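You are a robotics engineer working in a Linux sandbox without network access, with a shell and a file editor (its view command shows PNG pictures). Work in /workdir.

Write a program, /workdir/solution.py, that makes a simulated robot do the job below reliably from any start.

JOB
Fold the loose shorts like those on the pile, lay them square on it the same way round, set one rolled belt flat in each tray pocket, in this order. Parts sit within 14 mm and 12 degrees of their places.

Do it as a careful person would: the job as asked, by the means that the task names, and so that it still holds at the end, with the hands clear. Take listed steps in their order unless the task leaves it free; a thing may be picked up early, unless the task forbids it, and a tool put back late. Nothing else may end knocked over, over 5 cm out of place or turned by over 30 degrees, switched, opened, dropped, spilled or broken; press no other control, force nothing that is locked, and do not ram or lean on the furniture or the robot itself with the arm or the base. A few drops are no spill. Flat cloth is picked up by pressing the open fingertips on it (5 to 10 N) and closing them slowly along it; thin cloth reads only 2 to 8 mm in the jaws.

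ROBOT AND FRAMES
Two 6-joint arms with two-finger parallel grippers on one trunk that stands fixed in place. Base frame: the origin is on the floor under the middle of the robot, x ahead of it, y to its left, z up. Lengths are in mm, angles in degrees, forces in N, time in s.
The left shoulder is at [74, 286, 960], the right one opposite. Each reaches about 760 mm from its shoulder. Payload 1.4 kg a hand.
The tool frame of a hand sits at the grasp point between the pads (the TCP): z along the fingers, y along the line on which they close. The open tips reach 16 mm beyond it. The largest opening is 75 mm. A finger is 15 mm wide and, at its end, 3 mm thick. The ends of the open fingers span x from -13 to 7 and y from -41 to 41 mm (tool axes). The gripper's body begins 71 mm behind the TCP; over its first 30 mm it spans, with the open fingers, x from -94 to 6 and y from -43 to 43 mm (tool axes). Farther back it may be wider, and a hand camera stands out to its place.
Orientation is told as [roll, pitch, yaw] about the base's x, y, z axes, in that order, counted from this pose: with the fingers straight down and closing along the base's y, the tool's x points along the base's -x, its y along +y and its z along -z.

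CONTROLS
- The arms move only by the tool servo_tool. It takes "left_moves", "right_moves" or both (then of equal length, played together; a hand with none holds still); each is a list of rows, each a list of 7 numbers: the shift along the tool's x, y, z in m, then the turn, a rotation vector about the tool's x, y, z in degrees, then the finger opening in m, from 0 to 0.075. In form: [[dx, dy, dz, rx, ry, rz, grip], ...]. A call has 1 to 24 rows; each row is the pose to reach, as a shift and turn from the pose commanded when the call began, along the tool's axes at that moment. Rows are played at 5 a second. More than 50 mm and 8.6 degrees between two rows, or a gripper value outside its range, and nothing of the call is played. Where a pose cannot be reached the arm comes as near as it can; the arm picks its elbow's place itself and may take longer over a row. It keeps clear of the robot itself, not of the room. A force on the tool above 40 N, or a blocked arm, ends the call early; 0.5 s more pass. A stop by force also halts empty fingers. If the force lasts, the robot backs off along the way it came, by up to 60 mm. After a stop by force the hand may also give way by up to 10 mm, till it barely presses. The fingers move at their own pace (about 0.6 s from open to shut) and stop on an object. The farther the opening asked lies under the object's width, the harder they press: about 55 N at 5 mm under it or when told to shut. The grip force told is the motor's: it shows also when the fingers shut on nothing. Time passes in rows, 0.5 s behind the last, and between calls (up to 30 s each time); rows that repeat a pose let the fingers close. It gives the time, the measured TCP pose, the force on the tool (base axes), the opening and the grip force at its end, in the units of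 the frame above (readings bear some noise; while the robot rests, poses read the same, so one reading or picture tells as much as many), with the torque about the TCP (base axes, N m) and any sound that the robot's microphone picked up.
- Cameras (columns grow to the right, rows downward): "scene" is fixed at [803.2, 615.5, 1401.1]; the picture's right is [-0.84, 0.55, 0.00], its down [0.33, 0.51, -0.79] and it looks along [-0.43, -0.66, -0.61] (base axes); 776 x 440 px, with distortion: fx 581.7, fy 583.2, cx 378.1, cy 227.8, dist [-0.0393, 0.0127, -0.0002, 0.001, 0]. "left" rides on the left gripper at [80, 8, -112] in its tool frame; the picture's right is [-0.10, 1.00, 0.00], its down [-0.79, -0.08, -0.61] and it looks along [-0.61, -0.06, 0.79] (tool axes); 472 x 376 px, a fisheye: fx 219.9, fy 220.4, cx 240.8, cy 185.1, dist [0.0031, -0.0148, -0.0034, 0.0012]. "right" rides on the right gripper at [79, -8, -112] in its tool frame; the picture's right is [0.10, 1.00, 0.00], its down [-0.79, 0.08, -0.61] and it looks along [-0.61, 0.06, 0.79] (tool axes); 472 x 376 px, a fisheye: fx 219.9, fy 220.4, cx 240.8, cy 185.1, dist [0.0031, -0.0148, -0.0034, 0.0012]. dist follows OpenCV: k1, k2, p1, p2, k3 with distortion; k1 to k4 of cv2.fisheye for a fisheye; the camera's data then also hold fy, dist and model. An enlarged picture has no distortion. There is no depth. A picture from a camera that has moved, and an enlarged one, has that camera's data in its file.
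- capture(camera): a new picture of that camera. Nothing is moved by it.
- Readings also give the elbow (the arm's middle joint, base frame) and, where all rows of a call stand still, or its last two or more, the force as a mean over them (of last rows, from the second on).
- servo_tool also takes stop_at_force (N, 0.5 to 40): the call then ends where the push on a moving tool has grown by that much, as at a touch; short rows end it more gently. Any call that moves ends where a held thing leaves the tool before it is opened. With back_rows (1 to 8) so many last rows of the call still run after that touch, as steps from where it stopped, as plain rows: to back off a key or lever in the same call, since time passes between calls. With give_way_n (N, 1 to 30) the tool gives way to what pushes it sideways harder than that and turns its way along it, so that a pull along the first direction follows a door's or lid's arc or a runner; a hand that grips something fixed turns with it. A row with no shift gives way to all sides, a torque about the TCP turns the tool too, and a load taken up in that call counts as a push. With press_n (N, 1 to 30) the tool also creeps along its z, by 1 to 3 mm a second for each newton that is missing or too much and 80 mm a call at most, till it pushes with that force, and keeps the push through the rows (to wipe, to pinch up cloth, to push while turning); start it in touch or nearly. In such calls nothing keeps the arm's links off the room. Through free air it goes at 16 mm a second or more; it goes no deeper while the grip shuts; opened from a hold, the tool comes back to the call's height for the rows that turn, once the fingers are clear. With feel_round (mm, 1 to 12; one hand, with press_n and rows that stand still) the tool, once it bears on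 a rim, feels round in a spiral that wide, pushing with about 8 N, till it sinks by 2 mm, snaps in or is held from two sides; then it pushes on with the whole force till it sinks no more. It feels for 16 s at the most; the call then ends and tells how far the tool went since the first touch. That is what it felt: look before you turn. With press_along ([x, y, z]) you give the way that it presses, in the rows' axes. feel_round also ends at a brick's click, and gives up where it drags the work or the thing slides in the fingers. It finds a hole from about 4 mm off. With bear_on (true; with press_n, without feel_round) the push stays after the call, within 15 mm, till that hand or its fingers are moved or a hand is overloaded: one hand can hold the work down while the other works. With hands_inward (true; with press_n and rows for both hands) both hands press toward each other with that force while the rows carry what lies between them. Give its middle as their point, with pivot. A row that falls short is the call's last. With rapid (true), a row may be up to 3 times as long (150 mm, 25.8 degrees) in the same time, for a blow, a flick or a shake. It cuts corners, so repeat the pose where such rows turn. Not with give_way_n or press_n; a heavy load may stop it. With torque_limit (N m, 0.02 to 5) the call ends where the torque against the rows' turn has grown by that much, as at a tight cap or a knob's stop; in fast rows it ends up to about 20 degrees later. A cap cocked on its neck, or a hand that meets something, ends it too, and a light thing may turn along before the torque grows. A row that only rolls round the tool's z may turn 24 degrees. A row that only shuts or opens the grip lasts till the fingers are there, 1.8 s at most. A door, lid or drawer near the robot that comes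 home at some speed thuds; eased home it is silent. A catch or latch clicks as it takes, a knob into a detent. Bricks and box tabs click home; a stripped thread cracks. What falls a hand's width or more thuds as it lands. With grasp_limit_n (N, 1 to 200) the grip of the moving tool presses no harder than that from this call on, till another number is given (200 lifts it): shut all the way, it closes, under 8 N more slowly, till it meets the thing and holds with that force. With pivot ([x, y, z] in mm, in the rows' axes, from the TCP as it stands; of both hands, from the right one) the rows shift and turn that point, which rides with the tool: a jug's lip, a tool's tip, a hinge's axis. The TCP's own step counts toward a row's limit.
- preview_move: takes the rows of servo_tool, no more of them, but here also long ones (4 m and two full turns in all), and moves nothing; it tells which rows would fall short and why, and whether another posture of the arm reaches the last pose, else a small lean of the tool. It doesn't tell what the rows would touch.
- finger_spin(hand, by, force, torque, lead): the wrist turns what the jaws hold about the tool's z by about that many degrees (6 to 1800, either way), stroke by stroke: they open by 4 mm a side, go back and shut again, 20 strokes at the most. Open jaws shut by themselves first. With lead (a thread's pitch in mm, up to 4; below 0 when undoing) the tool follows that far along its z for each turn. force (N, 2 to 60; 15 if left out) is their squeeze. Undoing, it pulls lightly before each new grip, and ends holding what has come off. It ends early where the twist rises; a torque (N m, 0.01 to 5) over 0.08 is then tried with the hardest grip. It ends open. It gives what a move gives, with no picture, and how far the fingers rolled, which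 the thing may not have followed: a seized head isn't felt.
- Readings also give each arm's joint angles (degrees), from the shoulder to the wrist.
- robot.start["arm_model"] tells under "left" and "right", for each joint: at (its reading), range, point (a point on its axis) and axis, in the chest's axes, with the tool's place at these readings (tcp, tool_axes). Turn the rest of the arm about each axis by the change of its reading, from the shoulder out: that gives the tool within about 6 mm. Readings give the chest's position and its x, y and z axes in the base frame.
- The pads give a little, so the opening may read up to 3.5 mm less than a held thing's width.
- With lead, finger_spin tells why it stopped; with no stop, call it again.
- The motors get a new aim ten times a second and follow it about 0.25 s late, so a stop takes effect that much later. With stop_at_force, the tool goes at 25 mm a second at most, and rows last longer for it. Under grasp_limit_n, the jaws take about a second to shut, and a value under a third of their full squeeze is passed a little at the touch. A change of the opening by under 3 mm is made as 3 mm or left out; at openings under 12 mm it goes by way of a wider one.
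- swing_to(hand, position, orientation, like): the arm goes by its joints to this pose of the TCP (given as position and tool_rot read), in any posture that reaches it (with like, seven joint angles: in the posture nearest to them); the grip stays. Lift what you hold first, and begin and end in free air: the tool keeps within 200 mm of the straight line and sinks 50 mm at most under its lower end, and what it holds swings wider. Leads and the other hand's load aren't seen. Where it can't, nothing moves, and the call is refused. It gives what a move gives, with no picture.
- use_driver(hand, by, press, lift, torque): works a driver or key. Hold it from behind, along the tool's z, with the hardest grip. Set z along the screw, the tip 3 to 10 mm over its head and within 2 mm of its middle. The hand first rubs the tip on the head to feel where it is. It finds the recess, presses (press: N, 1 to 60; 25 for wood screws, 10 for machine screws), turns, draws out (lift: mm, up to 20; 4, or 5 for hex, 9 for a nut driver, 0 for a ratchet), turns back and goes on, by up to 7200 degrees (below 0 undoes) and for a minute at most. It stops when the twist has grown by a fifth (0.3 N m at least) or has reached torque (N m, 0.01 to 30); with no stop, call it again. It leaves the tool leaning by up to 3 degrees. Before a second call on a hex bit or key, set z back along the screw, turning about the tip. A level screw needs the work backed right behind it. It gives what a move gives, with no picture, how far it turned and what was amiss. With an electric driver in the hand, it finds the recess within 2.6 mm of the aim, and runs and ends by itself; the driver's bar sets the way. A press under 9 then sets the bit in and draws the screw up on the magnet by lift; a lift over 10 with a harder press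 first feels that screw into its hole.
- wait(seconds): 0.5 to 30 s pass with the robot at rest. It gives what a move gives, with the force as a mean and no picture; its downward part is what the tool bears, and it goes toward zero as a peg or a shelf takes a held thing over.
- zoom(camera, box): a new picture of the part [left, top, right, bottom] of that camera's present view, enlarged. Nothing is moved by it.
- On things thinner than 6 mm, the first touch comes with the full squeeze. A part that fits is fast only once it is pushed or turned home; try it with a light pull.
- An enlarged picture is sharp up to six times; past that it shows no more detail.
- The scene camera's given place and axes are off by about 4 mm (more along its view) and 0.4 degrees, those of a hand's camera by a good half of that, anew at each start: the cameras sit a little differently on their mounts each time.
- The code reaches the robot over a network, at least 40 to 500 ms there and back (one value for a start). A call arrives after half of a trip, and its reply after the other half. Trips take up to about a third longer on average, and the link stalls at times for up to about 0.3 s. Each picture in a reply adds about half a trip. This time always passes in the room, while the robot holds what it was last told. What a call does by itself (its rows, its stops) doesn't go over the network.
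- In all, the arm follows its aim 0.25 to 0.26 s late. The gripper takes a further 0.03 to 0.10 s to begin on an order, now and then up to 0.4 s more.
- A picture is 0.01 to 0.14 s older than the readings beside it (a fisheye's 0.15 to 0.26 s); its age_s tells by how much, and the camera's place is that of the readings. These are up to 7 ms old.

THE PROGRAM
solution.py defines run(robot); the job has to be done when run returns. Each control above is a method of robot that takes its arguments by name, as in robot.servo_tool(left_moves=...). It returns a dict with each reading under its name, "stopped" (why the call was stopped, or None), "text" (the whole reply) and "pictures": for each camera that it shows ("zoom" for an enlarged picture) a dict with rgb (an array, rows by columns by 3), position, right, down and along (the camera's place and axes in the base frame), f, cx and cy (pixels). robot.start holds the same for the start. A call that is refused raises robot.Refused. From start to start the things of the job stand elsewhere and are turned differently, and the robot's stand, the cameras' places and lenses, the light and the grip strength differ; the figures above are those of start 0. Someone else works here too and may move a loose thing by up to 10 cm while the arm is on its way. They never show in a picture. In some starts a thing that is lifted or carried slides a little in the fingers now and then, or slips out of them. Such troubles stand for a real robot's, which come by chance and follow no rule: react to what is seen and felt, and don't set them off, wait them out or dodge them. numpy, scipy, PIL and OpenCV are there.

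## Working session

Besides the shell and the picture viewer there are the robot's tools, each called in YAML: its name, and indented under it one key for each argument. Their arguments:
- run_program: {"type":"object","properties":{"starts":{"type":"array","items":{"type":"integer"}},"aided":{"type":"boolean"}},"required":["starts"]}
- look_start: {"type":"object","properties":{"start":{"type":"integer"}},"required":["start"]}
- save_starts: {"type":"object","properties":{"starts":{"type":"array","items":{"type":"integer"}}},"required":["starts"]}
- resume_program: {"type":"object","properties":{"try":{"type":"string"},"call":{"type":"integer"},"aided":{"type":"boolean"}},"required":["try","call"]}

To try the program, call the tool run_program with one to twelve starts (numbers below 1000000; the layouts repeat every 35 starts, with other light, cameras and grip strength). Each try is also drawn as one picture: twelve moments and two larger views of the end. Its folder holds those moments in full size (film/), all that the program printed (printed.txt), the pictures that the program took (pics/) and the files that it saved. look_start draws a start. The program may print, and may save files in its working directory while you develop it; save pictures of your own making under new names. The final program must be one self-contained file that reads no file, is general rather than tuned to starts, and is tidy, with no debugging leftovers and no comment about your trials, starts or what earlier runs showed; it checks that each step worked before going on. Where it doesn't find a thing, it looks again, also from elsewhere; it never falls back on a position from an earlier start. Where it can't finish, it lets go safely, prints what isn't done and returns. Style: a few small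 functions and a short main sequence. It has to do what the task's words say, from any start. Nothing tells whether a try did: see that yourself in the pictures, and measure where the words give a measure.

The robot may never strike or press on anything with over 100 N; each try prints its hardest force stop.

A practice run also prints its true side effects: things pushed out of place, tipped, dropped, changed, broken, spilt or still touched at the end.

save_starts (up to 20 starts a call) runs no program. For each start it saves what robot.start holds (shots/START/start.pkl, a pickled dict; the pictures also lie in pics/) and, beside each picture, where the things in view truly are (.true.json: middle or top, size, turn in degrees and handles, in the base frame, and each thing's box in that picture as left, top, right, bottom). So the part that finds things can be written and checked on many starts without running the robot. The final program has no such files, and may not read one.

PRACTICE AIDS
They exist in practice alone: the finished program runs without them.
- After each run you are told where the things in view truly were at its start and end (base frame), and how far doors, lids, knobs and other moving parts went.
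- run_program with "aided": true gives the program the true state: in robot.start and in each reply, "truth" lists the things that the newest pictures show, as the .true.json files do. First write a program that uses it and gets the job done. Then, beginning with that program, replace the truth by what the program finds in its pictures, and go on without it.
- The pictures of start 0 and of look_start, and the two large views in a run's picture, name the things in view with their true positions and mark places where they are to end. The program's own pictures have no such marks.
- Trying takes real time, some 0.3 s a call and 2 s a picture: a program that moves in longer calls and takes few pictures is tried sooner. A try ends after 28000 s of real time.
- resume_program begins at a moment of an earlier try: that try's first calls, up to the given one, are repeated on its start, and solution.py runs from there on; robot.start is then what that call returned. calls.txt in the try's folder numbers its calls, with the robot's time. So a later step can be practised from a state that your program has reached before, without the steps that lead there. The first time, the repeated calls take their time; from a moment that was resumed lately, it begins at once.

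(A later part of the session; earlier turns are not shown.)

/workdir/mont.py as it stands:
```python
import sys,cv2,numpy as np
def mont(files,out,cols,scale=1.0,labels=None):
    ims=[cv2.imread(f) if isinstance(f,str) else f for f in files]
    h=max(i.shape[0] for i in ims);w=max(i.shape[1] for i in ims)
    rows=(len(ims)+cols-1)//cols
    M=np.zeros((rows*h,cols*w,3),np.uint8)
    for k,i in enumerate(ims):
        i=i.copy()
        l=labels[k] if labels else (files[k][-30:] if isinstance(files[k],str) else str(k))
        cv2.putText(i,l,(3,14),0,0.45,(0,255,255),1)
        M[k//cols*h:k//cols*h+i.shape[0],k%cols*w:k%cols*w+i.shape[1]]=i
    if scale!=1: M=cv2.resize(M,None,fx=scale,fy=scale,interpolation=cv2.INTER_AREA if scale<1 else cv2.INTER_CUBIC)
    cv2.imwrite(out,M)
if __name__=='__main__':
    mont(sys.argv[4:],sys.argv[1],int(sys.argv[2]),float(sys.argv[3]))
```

View /workdir/v/a.png

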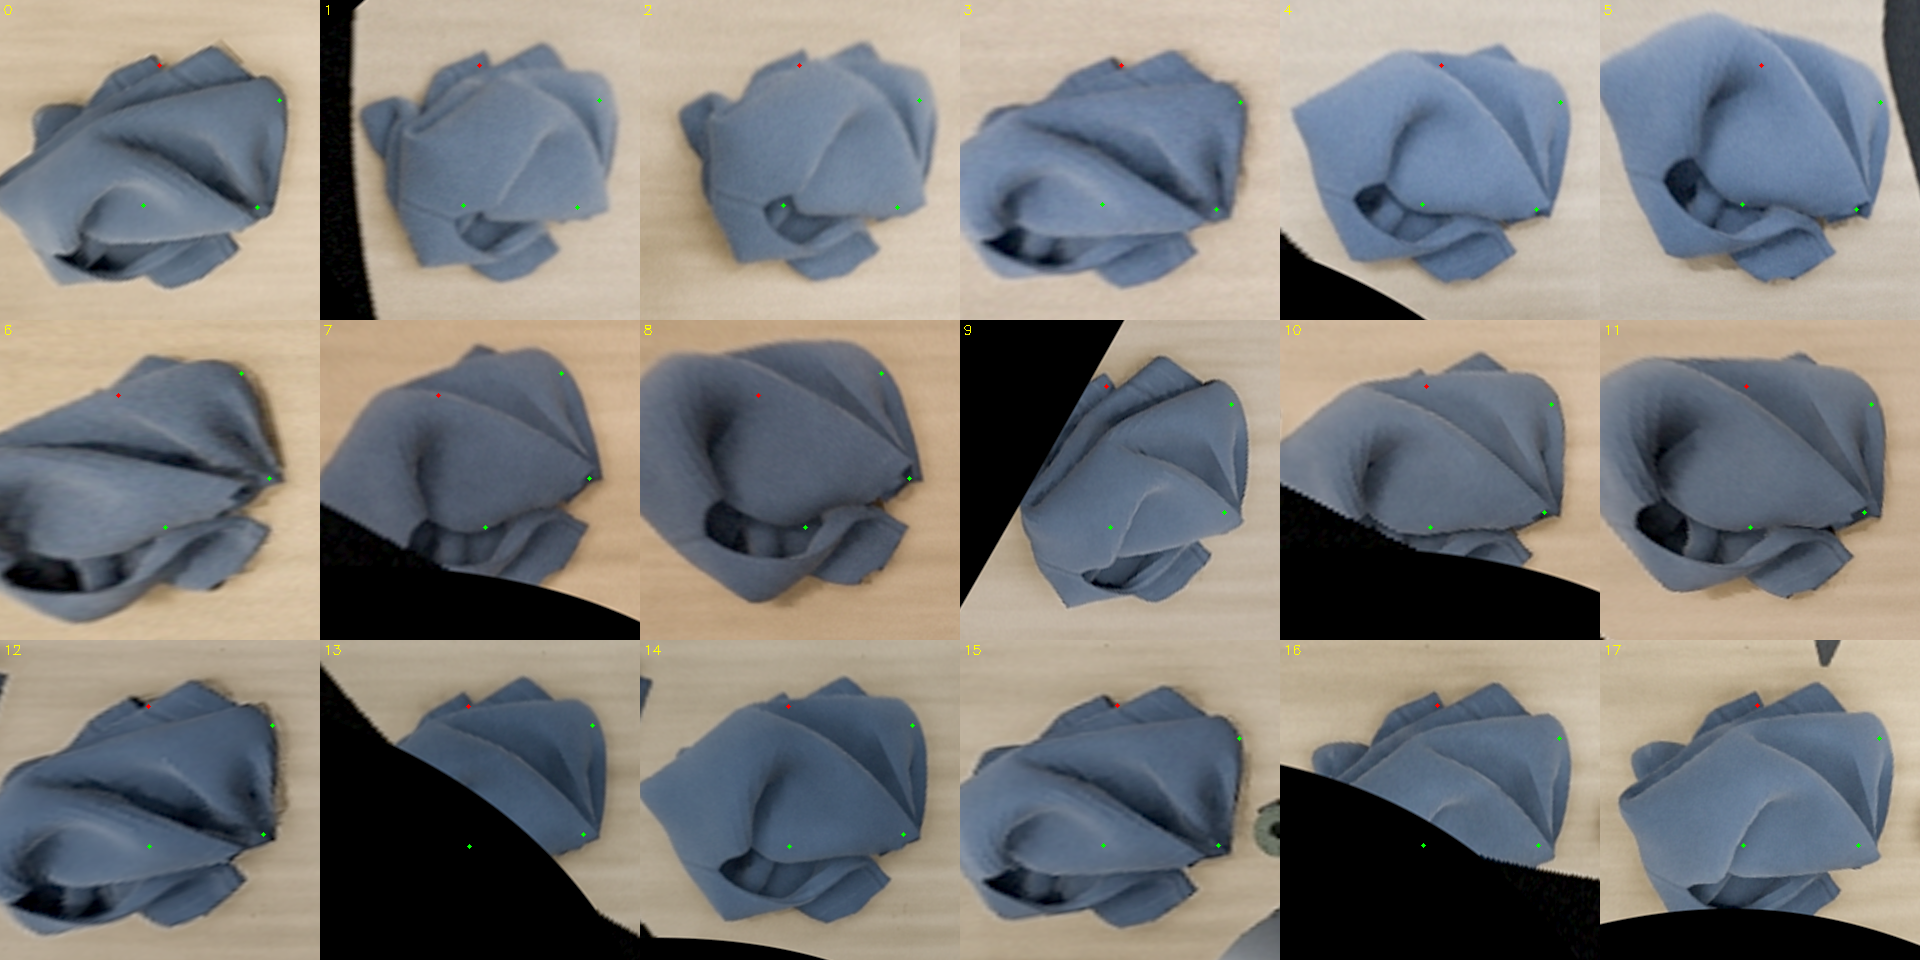

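```bash
cd /workdir; grep -l . runs/022_start5/solution.py runs/024_start5/solution.py 2>/dev/null; for r in 021 022 024; do sed -n '/^def run/,$p' runs/${r}_start5/solution.py | cut -c1-250; cut -c1-250 runs/${r}_start5/printed.txt | head -30; done; python3 mont.py v/a.png 3 1 runs/022_start5/pics/028_zoom.png runs/022_start5/pics/030_right.png runs/022_start5/pics/031_zoom.png runs/024_start5/pics/035_right.png runs/024_start5/pics/038_right.png runs/024_start5/pics/048_zoom.png
```

```text
runs/022_start5/solution.py
runs/024_start5/solution.py
def run(robot):
    b=Bot(robot)
    for h in BASE:b.sync(h)
    T=np.array([680,-356,0.])
    carry(b,'right',(530,-169),(T+Rz(-85)@[-36,-36,0])[:2],20)
    carry(b,'right',(359,-256),(T+Rz(-85)@[36,-36,0])[:2],15)
    b.go(right=([380,-150,960],ori(20,10)),left=([480,200,1000],ori(-25,20)),hold=1)
    b.look([450,-50,740],550);b.snap('right');b.snap('left')
    print([t for t in b.log[0]['truth'] if 'belt' in t['name']])
belt t=77.4 r p=[ 523.2 -171.4  775.3] e=[-1.5 -0.9  0.2] re=[ 0.4 -0.1 -0.2] F=[1.8, 0.5, 1.2] w=54.1 q=[15 49 81 29 91  1]
set t=88.4 r p=[ 643.  -324.1  856.6] e=[ 9.6 -1.1 -3.5] re=[0.6 1.6 0.1] F=[-1.1, 0.3, 0.0] w=66.0 q=[-2 70 24 60 90  1]
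belt t=101.5 r p=[ 356.1 -257.5  775.8] e=[ 1.2 -0.9  0.3] re=[ 0.3 -0.  -0.3] F=[0.6, 0.2, 1.2] w=56.7 q=[  8  21 129  14  91   1]
   unreachable?  right [ 641.1 -394.   860.7] [-8.9 77.6  8.8 69.7 90.1  0.3]
   unreachable?  right [ 641.1 -394.   833.2] [-8.9 82.9  4.  69.4 90.1  0.3]
   unreachable?  right [ 641.1 -394.   805.7] [-8.9 84.3  7.2 64.7 90.1  0.3]
   unreachable?  right [ 641.1 -394.   805.7] [-8.9 84.3  7.2 64.7 90.1  0.3]
   !! None ["right hand out of reach, approached as far as the arm can: row 10 (row 10: the arm can't take that pose from this posture; short by 25.0 mm and 2.0 de"]
   !! None ["right hand out of reach, approached as far as the arm can: row 10 (row 10: the arm can't take that pose from this posture; short by 25.0 mm and 2.0 de"]
   unreachable?  right [ 641.1 -394.   780.7] [-8.9 83.8 13.7 58.7 90.1  0.3]
   unreachable?  right [ 641.1 -394.   780.7] [-8.9 83.8 13.7 58.7 90.1  0.3]
   !! None ["right hand out of reach, approached as far as the arm can: row 3 (row 3: the arm can't take that pose from this posture; short by 26.0 mm and 1.0 degr"]
   unreachable? set right [ 638.6 -390.6  833.8] [-8.6 73.6 22.7 59.8 90.1  0.5]
   unreachable? set right [ 641.1 -394.   860.7] [-8.9 70.2 24.  61.9 90.1  0.3]
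set t=108.5 r p=[ 646.9 -387.9  817.2] e=[  5.8   6.1 -43.6] re=[-0.4 -3.  -0.1] F=[-4.2, 0.4, 1.4] w=66.6 q=[-8 77 17 59 91  2]
   !! None ['right hand out of reach, approached as far as the arm can: row 1 (row 1: the arm is stretched; short by 26.0 mm and 0.0 degrees)']
   T [[295, 94, 742], [574, -369, 771], [740, -272, 773], [709, 75, 750]] neck [714.0, -109.0, 742.0] open 0.72 top 817.0
[{'name': 'rolled belt', 'centre': [352.0, -369.0, 758.0], 'size': [54.0, 55.0, 36.0], 'yaw': -151.0, 'tilt': 0, 'foot_top_z': [740.0, 776.0]}, {'name': 'rolled belt', 'centre': [323.0, -481.0, 758.0], 'size': [54.0, 55.0, 36.0], 'yaw': -66.0, 'tilt'
def run(robot):
    b=Bot(robot)
    carry(b,'right',(530,-169),(520,-450));carry(b,'right',(359,-256),(430,-450))
    A=np.array([588,50,741.]);R=ori(-15,32,0)
    b.go(left=[([480,100,960],ori(-25,25,0),40),(A+[-20,5,130],R)],right=[([300,-330,1000],ori(30,25),75),([260,-300,1150],ori(40,70))],hold=1)
    pinch(b,'left',A,R,36)
    b.go(left=(A+[0,0,110],ori(-15,40)),step=25,load=1)
    b.go(left=[([520,90,1100],ori(-35,70)),([470,60,1420],ori(-62,105))],load=3.5,hold=12,tag='hang')
    b.look([470,30,1150],450)
    M=b.N;B=b.T[2];A=b.T[3];d=A-B;az=np.degrees(np.arctan2(d[1],d[0]));print('az',az)
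    R=ori(az,85)
    b.go(right=(M-R[:,2]*150,R),hold=2,tag='pre');b.snap('right');b.snap('right',[140,0,340,260])
   unreachable?  right [ 260. -300. 1150.] [-44.7 -28.6 101.8  91.   20.7 -74.9]
   unreachable?  right [ 260. -300. 1150.] [-44.7 -28.6 101.8  91.   20.7 -74.9]
   !! None ['right hand out of reach, approached as far as the arm can: row 13 (row 13: joint 4 at its end (1 is at the shoulder); short by 10.0 mm and 3.0 degrees']
press t=33.6 l p=[576.9  53.4 748.2] e=[-2.9  1.2 -8. ] re=[-0.2  0.7  0. ] F=[-1.7, 0.6, 6.9] w=34.3 q=[27 61 66 18 96  9]
pinch t=37.7 l p=[576.2  53.6 748.6] e=[-3.6  1.5 -7.5] re=[-0.1  0.9  0. ] F=[-2.3, 0.3, 6.3] w=2.6 q=[27 61 66 19 96  9]
raise t=39.3 l p=[576.7  54.5 760.4] e=[ -3.1   2.3 -10.8] re=[ 0.1  0.5 -0. ] F=[-1.0, 0.6, -2.0] w=2.6 q=[26 59 66 20 96  9]
hang t=47.9 l p=[ 462.7   64.9 1430.5] e=[-7.3  4.9 10.5] re=[-1.  -2.6  1.2] F=[-1.7, 0.9, -6.1] w=2.6 q=[15 11 47  4 46 14]
   T [[543, 14, 979], [396, 36, 773], [393, -11, 1092], [466, 48, 1430]] neck [447.0, -15.0, 1245.0] open 0.11 top 1444.0
az 38.94580810588516
pre t=50.9 r p=[ 330.8 -109.9 1252. ] e=[-0.  -1.  -6.1] re=[0.  0.8 0.3] F=[-1.0, -1.1, -1.3] w=72.8 q=[ 31 -29 101  25  83   1]
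   T [[532, 4, 978], [386, 49, 774], [383, -8, 1094], [466, 48, 1430]] neck [439.0, -16.0, 1246.0] open 0.12 top 1444.0
   T [[538, 8, 979], [388, 41, 774], [388, -15, 1094], [466, 48, 1430]] neck [444.0, -17.0, 1246.0] open 0.11 top 1444.0
def run(robot):
    b=Bot(robot)
    B=np.array([390,-13,1093.]);R=ori(36,65);up=-R[:,0];B=B-R[:,1]*10
    b.go(right=[(B-R[:,2]*70+up*17,R)],step=30,hold=1);b.snap('right')
    b.go(right=[(B+R[:,2]*4+up*17,R)],step=20,hold=1,tag='in')
    b.snap('right');b.look(B,150)
    b.go(right=(None,None,0),n=4,hold=2,tag='shut')
    yc=20
    b.load['left']=1.8;b.load['right']=1.8
    def both(x,z,t): return ([x,yc+178,z],ori(-15,t)),([x,yc-178,z],ori(15,t,-75))
    P=[both(300,1260,75),both(200,1235,70),both(440,990,35),both(650,790,30),both(680,762,30)]
    b.go(left=[([420,130,1380],ori(-35,95)),P[0][0],P[1][0]],right=[([380,-90,1200],ori(30,70,-45)),P[0][1],P[1][1]],step=30,tag='S2')
    b.go(left=[p[0] for p in P[2:]],right=[p[1] for p in P[2:]],step=35,load=0,hold=1,tag='laid')
    b.go(left=(None,None,25),right=(None,None,25),n=1,hold=1)
    b.go(left=[([690,yc+178,850],None),([450,330,1000],ori(-20,25))],right=[([690,yc-178,850],None),([420,-330,1000],ori(30,15,-30))],tag='away')
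    b.look([450,yc,740],600);b.snap('left');b.snap('right')
   T [[540, 15, 978], [392, 39, 774], [393, -17, 1093], [466, 48, 1430]] neck [448.0, -17.0, 1245.0] open 0.12 top 1444.0
in t=56.6 r p=[ 398.9  -12.7 1107.2] e=[-5.7  2.1  0.4] re=[0.1 0.5 0. ] F=[-3.8, -2.6, -3.3] w=72.8 q=[ 42  -3 100  19  96   4]
   T [[539, 24, 977], [401, 15, 775], [396, -23, 1093], [466, 48, 1431]] neck [456.0, -21.0, 1246.0] open 0.12 top 1444.0
   T [[549, 27, 978], [397, 36, 774], [405, -26, 1092], [466, 48, 1431]] neck [457.0, -19.0, 1245.0] open 0.12 top 1444.0
shut t=60.1 r p=[ 400.8  -12.  1109.3] e=[-3.8  2.7  2.6] re=[0.4 0.2 0.1] F=[-1.4, -0.3, 0.5] w=1.8 q=[ 42  -3 100  19  96   4]
S2 t=64.5 l p=[ 198.7  192.  1233.9] e=[-1.3 -6.  -1.1] re=[-2.8  0.4 -2.2] F=[3.7, -0.3, -3.8] w=2.6 q=[ 86 -38  86  82 151  41]
S2 t=64.5 r p=[ 198.4 -150.9 1237.4] e=[-1.6  7.1  2.4] re=[ 4.7 -2.   5.6] F=[3.3, 1.0, -0.8] w=1.8 q=[ 99 -25  88  82 160 -17]
laid t=69.8 l p=[693.7 189.9 787.9] e=[13.7 -8.1 25.9] re=[-2.1 -6.8 -0.4] F=[-8.2, 0.7, 3.6] w=2.6 q=[ 9 80 20 39 86 -5]
laid t=69.8 r p=[ 673.7 -145.2  766.7] e=[-6.3 12.8  4.7] re=[1.1 0.4 0.5] F=[-4.3, -0.4, 1.4] w=1.8 q=[ 18  76  36  38  91 -70]
away t=75.0 l p=[456.3 326.9 997.1] e=[ 6.3 -3.1 -2.9] re=[ 0.1 -0.4  0.3] F=[5.4, 0.7, 1.2] w=24.7 q=[ -5  12  86  54  80 -23]
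away t=75.0 r p=[ 420.8 -330.7 1002.3] e=[ 0.8 -0.7  2.3] re=[ 0.4 -0.2  0.1] F=[5.2, 0.4, 2.7] w=24.7 q=[ -2  14  83  71  83 -60]
   T [[218, 289, 755], [228, -270, 755], [686, -165, 754], [677, 196, 744]] neck [673.0, 20.0, 742.0] open 0.92 top 767.0
```

View /workdir/v/a.png

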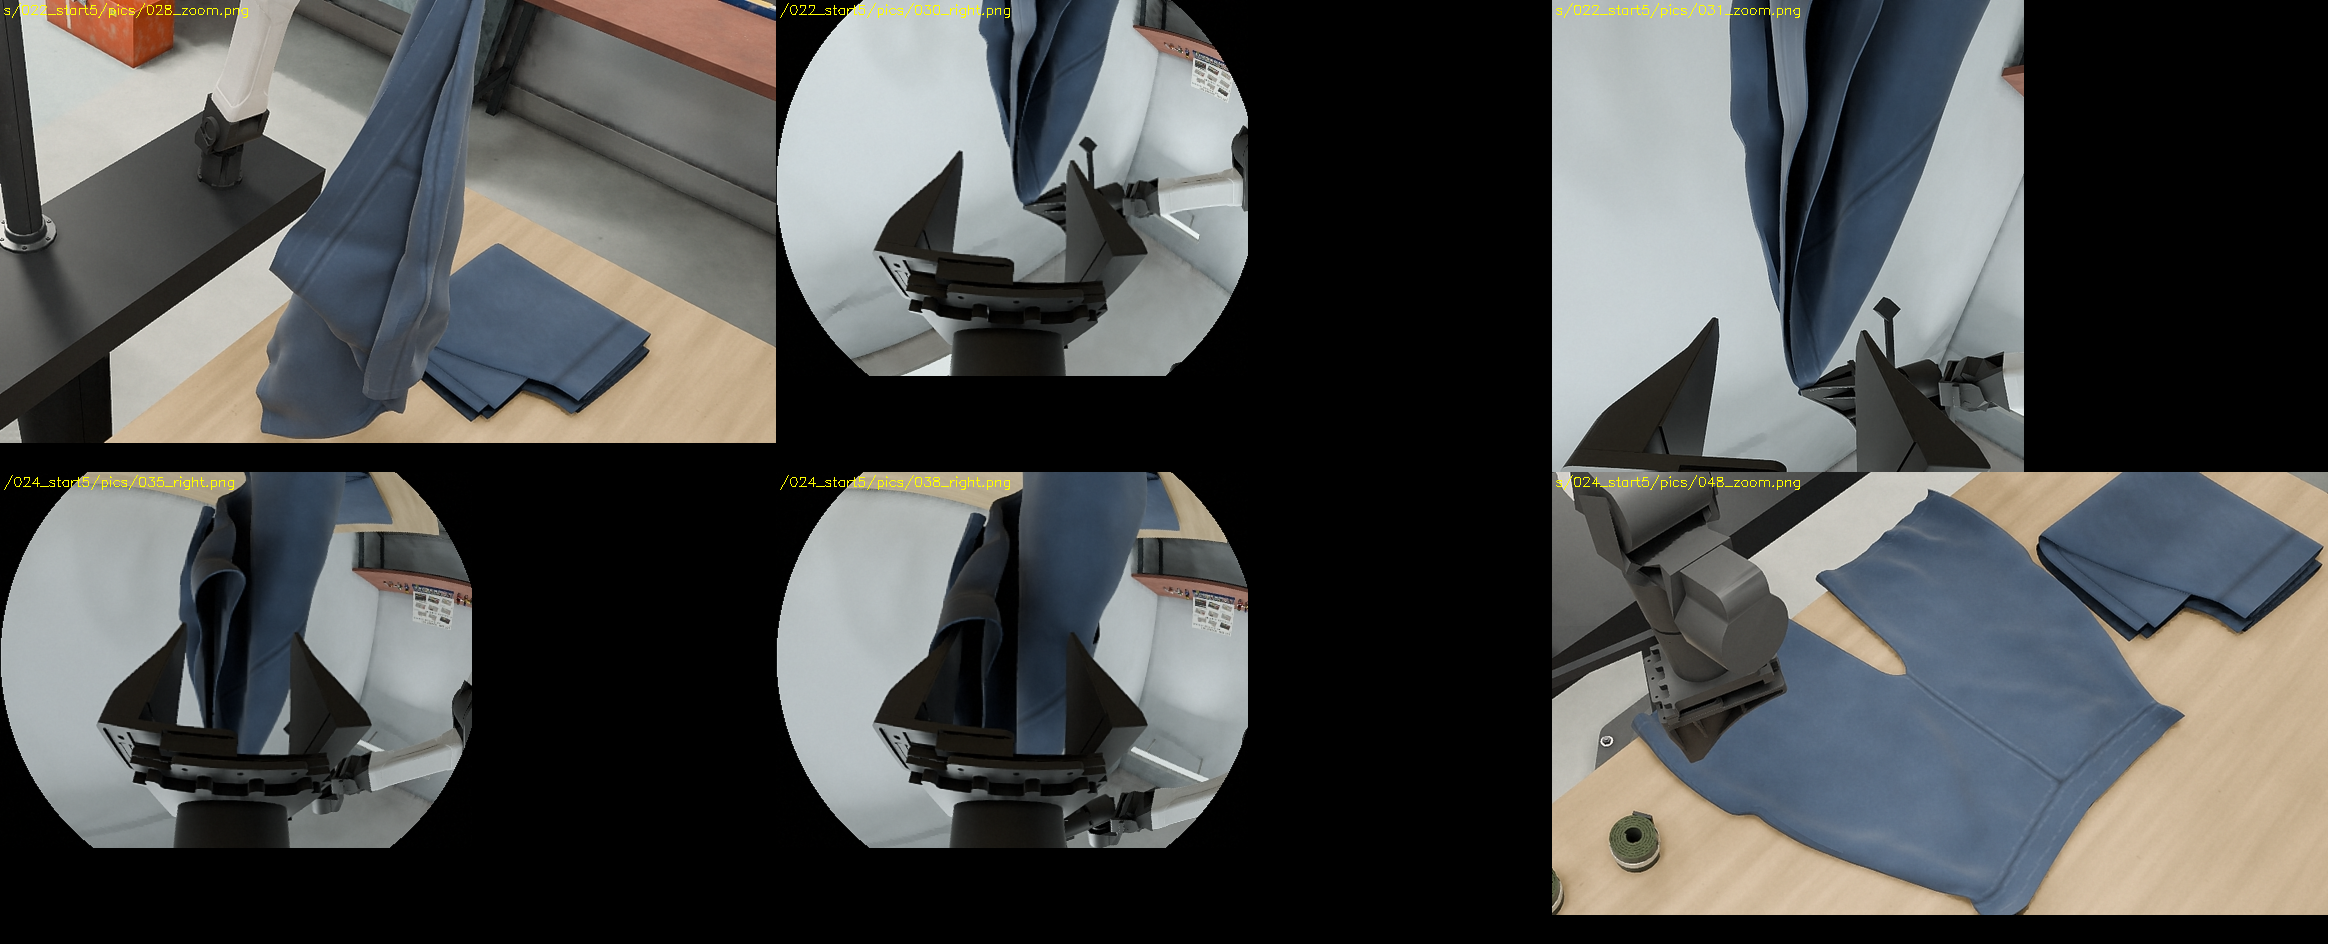

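```bash
cd /workdir; cat runs/*/printed.txt | grep -a '!!' | sed 's/[0-9.]\+/N/g' | cut -c1-330 | sort | uniq -c | sort -rn | head -14; cat runs/057_start5/printed.txt | cut -c1-420 | tail -22
```

```text
      5    !! None ["left hand out of reach, approached as far as the arm can: row N (row N: the arm can't take that pose from this posture; short by N mm and N degrees)"]
      4    !! None ['stops so far: N, the hardest at N N']
      3    !! stopped in row N (left hand): the arm was blocked (arm near the other arm); the commanded pose is now the measured one ['left hand out of reach, approached as far as the arm can: row N (row N: the arm would meet the other arm; short by N mm and N degrees)', 'right hand out of reach, approached as far as the arm can: row N 
      2    !! None ['left hand out of reach, approached as far as the arm can: row N (row N: the arm would meet the other arm; short by N mm and N degrees)']
      2    !! None ['left hand out of reach, approached as far as the arm can: row N (row N: the arm would meet the other arm; short by N mm and N degrees)', 'right hand out of reach, approached as far as the arm can: row N (row N: the arm would meet the other arm; short by N mm and N degrees)']
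      2    !! None ['left hand out of reach, approached as far as the arm can: row N (row N: the arm is stretched; short by N mm and N degrees)']
      2    !! None ['left hand out of reach, approached as far as the arm can: row N (row N: joint N at its end (N is at the shoulder); short by N mm and N degrees)']
      2    !! None ["right hand out of reach, approached as far as the arm can: row N (row N: the arm can't take that pose from this posture; short by N mm and N de"]
      1    !! stopped in row N (right hand): the force on the tool passed its limit at N N (the readings are from after the stop); the commanded pose is now the measured one ['stopped in row N (right hand): the force on the tool passed its limit at N N (the readings are from after the stop); the commanded pose is now the me']
      1    !! stopped in row N (left hand): the held thing left the tool; the commanded pose is now the measured one ['stopped in row N (left hand): the held thing left the tool; the commanded pose is now the measured one']
      1    !! stopped in row N (left hand): the force on the tool passed its limit at N N (the readings are from after the stop); the commanded pose is now the measured one ['stops so far: N, the hardest at N N', 'stopped in row N (left hand): the force on the tool passed its limit at N N (the readings are from after the stop); the comm
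      1    !! None ['right hand out of reach, approached as far as the arm can: row N (row N: the arm is stretched; short by N mm and N degrees)']
      1    !! None ['right hand out of reach, approached as far as the arm can: row N (row N: joint N at its end (N is at the shoulder); short by N mm and N degrees)']
      1    !! None ['right hand out of reach, approached as far as the arm can: row N (row N: joint N at its end (N is at the shoulder); short by N mm and N degrees']
 [597.6 526.9]
 [545.8 547.7]
 [490.6 558.7]
 [440.5 560.9]
 [404.  555.4]] [128.   85.7  67.6  64.1  67.9  76.1  87.2 100.  112.6 123.5 131.7]
tow t=239.4 l p=[622.4 353.3 811.9] e=[-6.1 -8.  -3.1] re=[-1.5  2.1 -0. ] F=[-3.7, -2.5, 0.2] w=3.9 q=[-14  65  47  41  55  -5]
-71.33585950729427
   T [[478, 147, 741], [463, 102, 751], [578, 69, 748], [601, 79, 757]] neck [755.0, 137.0, 749.0] open 0.29 top 838.0
tow t=243.1 l p=[637.6 485.7 813.9] e=[ 0.2 -9.5 -1.1] re=[-1.6  0.1 -0.9] F=[-12.4, -8.5, 0.3] w=3.9 q=[-26  67  46  28  53  -5]
-59.923653296285835
   T [[584, 225, 741], [593, 180, 751], [708, 200, 748], [724, 218, 756]] neck [844.0, 332.0, 750.0] open 0.29 top 845.0
tow t=246.7 l p=[525.7 547.  811. ] e=[ 7.6 -7.4 -4. ] re=[-0.6 -2.  -1.2] F=[4.4, 1.3, -0.7] w=3.9 q=[-37  62  51  48  59  13]
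-29.59215256130271
   T [[611, 266, 742], [634, 249, 749], [725, 321, 746], [730, 346, 754]] neck [776.0, 505.0, 746.0] open 0.29 top 828.0
tow t=249.8 l p=[415.  552.3 800.5] e=[11.  -3.2  0.5] re=[-0.  -2.6 -1.4] F=[3.6, 1.5, -0.3] w=3.9 q=[-47  36 104  16  63  30]
-4.342503292051589
   T [[610, 299, 779], [628, 304, 787], [695, 405, 773], [680, 427, 785]] neck [674.0, 592.0, 784.0] open 0.3 top 815.0
end t=251.6 l p=[405.4 555.3 799.8] e=[ 1.4 -0.1 -0.2] re=[-0.2 -2.4 -0.7] F=[2.7, 0.0, -0.8] w=3.9 q=[-48  36 105  16  63  29]
   T [[602, 305, 785], [622, 310, 783], [687, 411, 780], [672, 433, 788]] neck [663.0, 599.0, 779.0] open 0.31 top 813.0
{'name': 'blue work shorts', 'centre': [535.0, 459.0, 783.0], 'corners': [[664.0, 603.0, 788.0], [404.0, 565.0, 800.0], [433.0, 306.0, 779.0], [622.0, 310.0, 783.0]], 'top_z': 813.0, 'own_corners': [[602.0, 305.0, 785.0], [622.0, 310.0, 783.0], [687.0, 411.0, 780.0], [672.0, 433.0, 788.0]], 'lies_open': 0.31, 'neck': [663.0, 599.0, 779.0]}
{'name': 'folded work shorts', 'centre': [532.0, 429.0, 764.0], 'size': [317.0, 278.0, 16.0], 'yaw': -93.0, 'tilt': 0, 'foot_top_z': [756.0, 772.0]}
{'name': 'folded work shorts', 'centre': [523.0, 420.0, 748.0], 'size': [317.0, 278.0, 16.0], 'yaw': -95.0, 'tilt': 0, 'foot_top_z': [737.0, 758.0]}
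```

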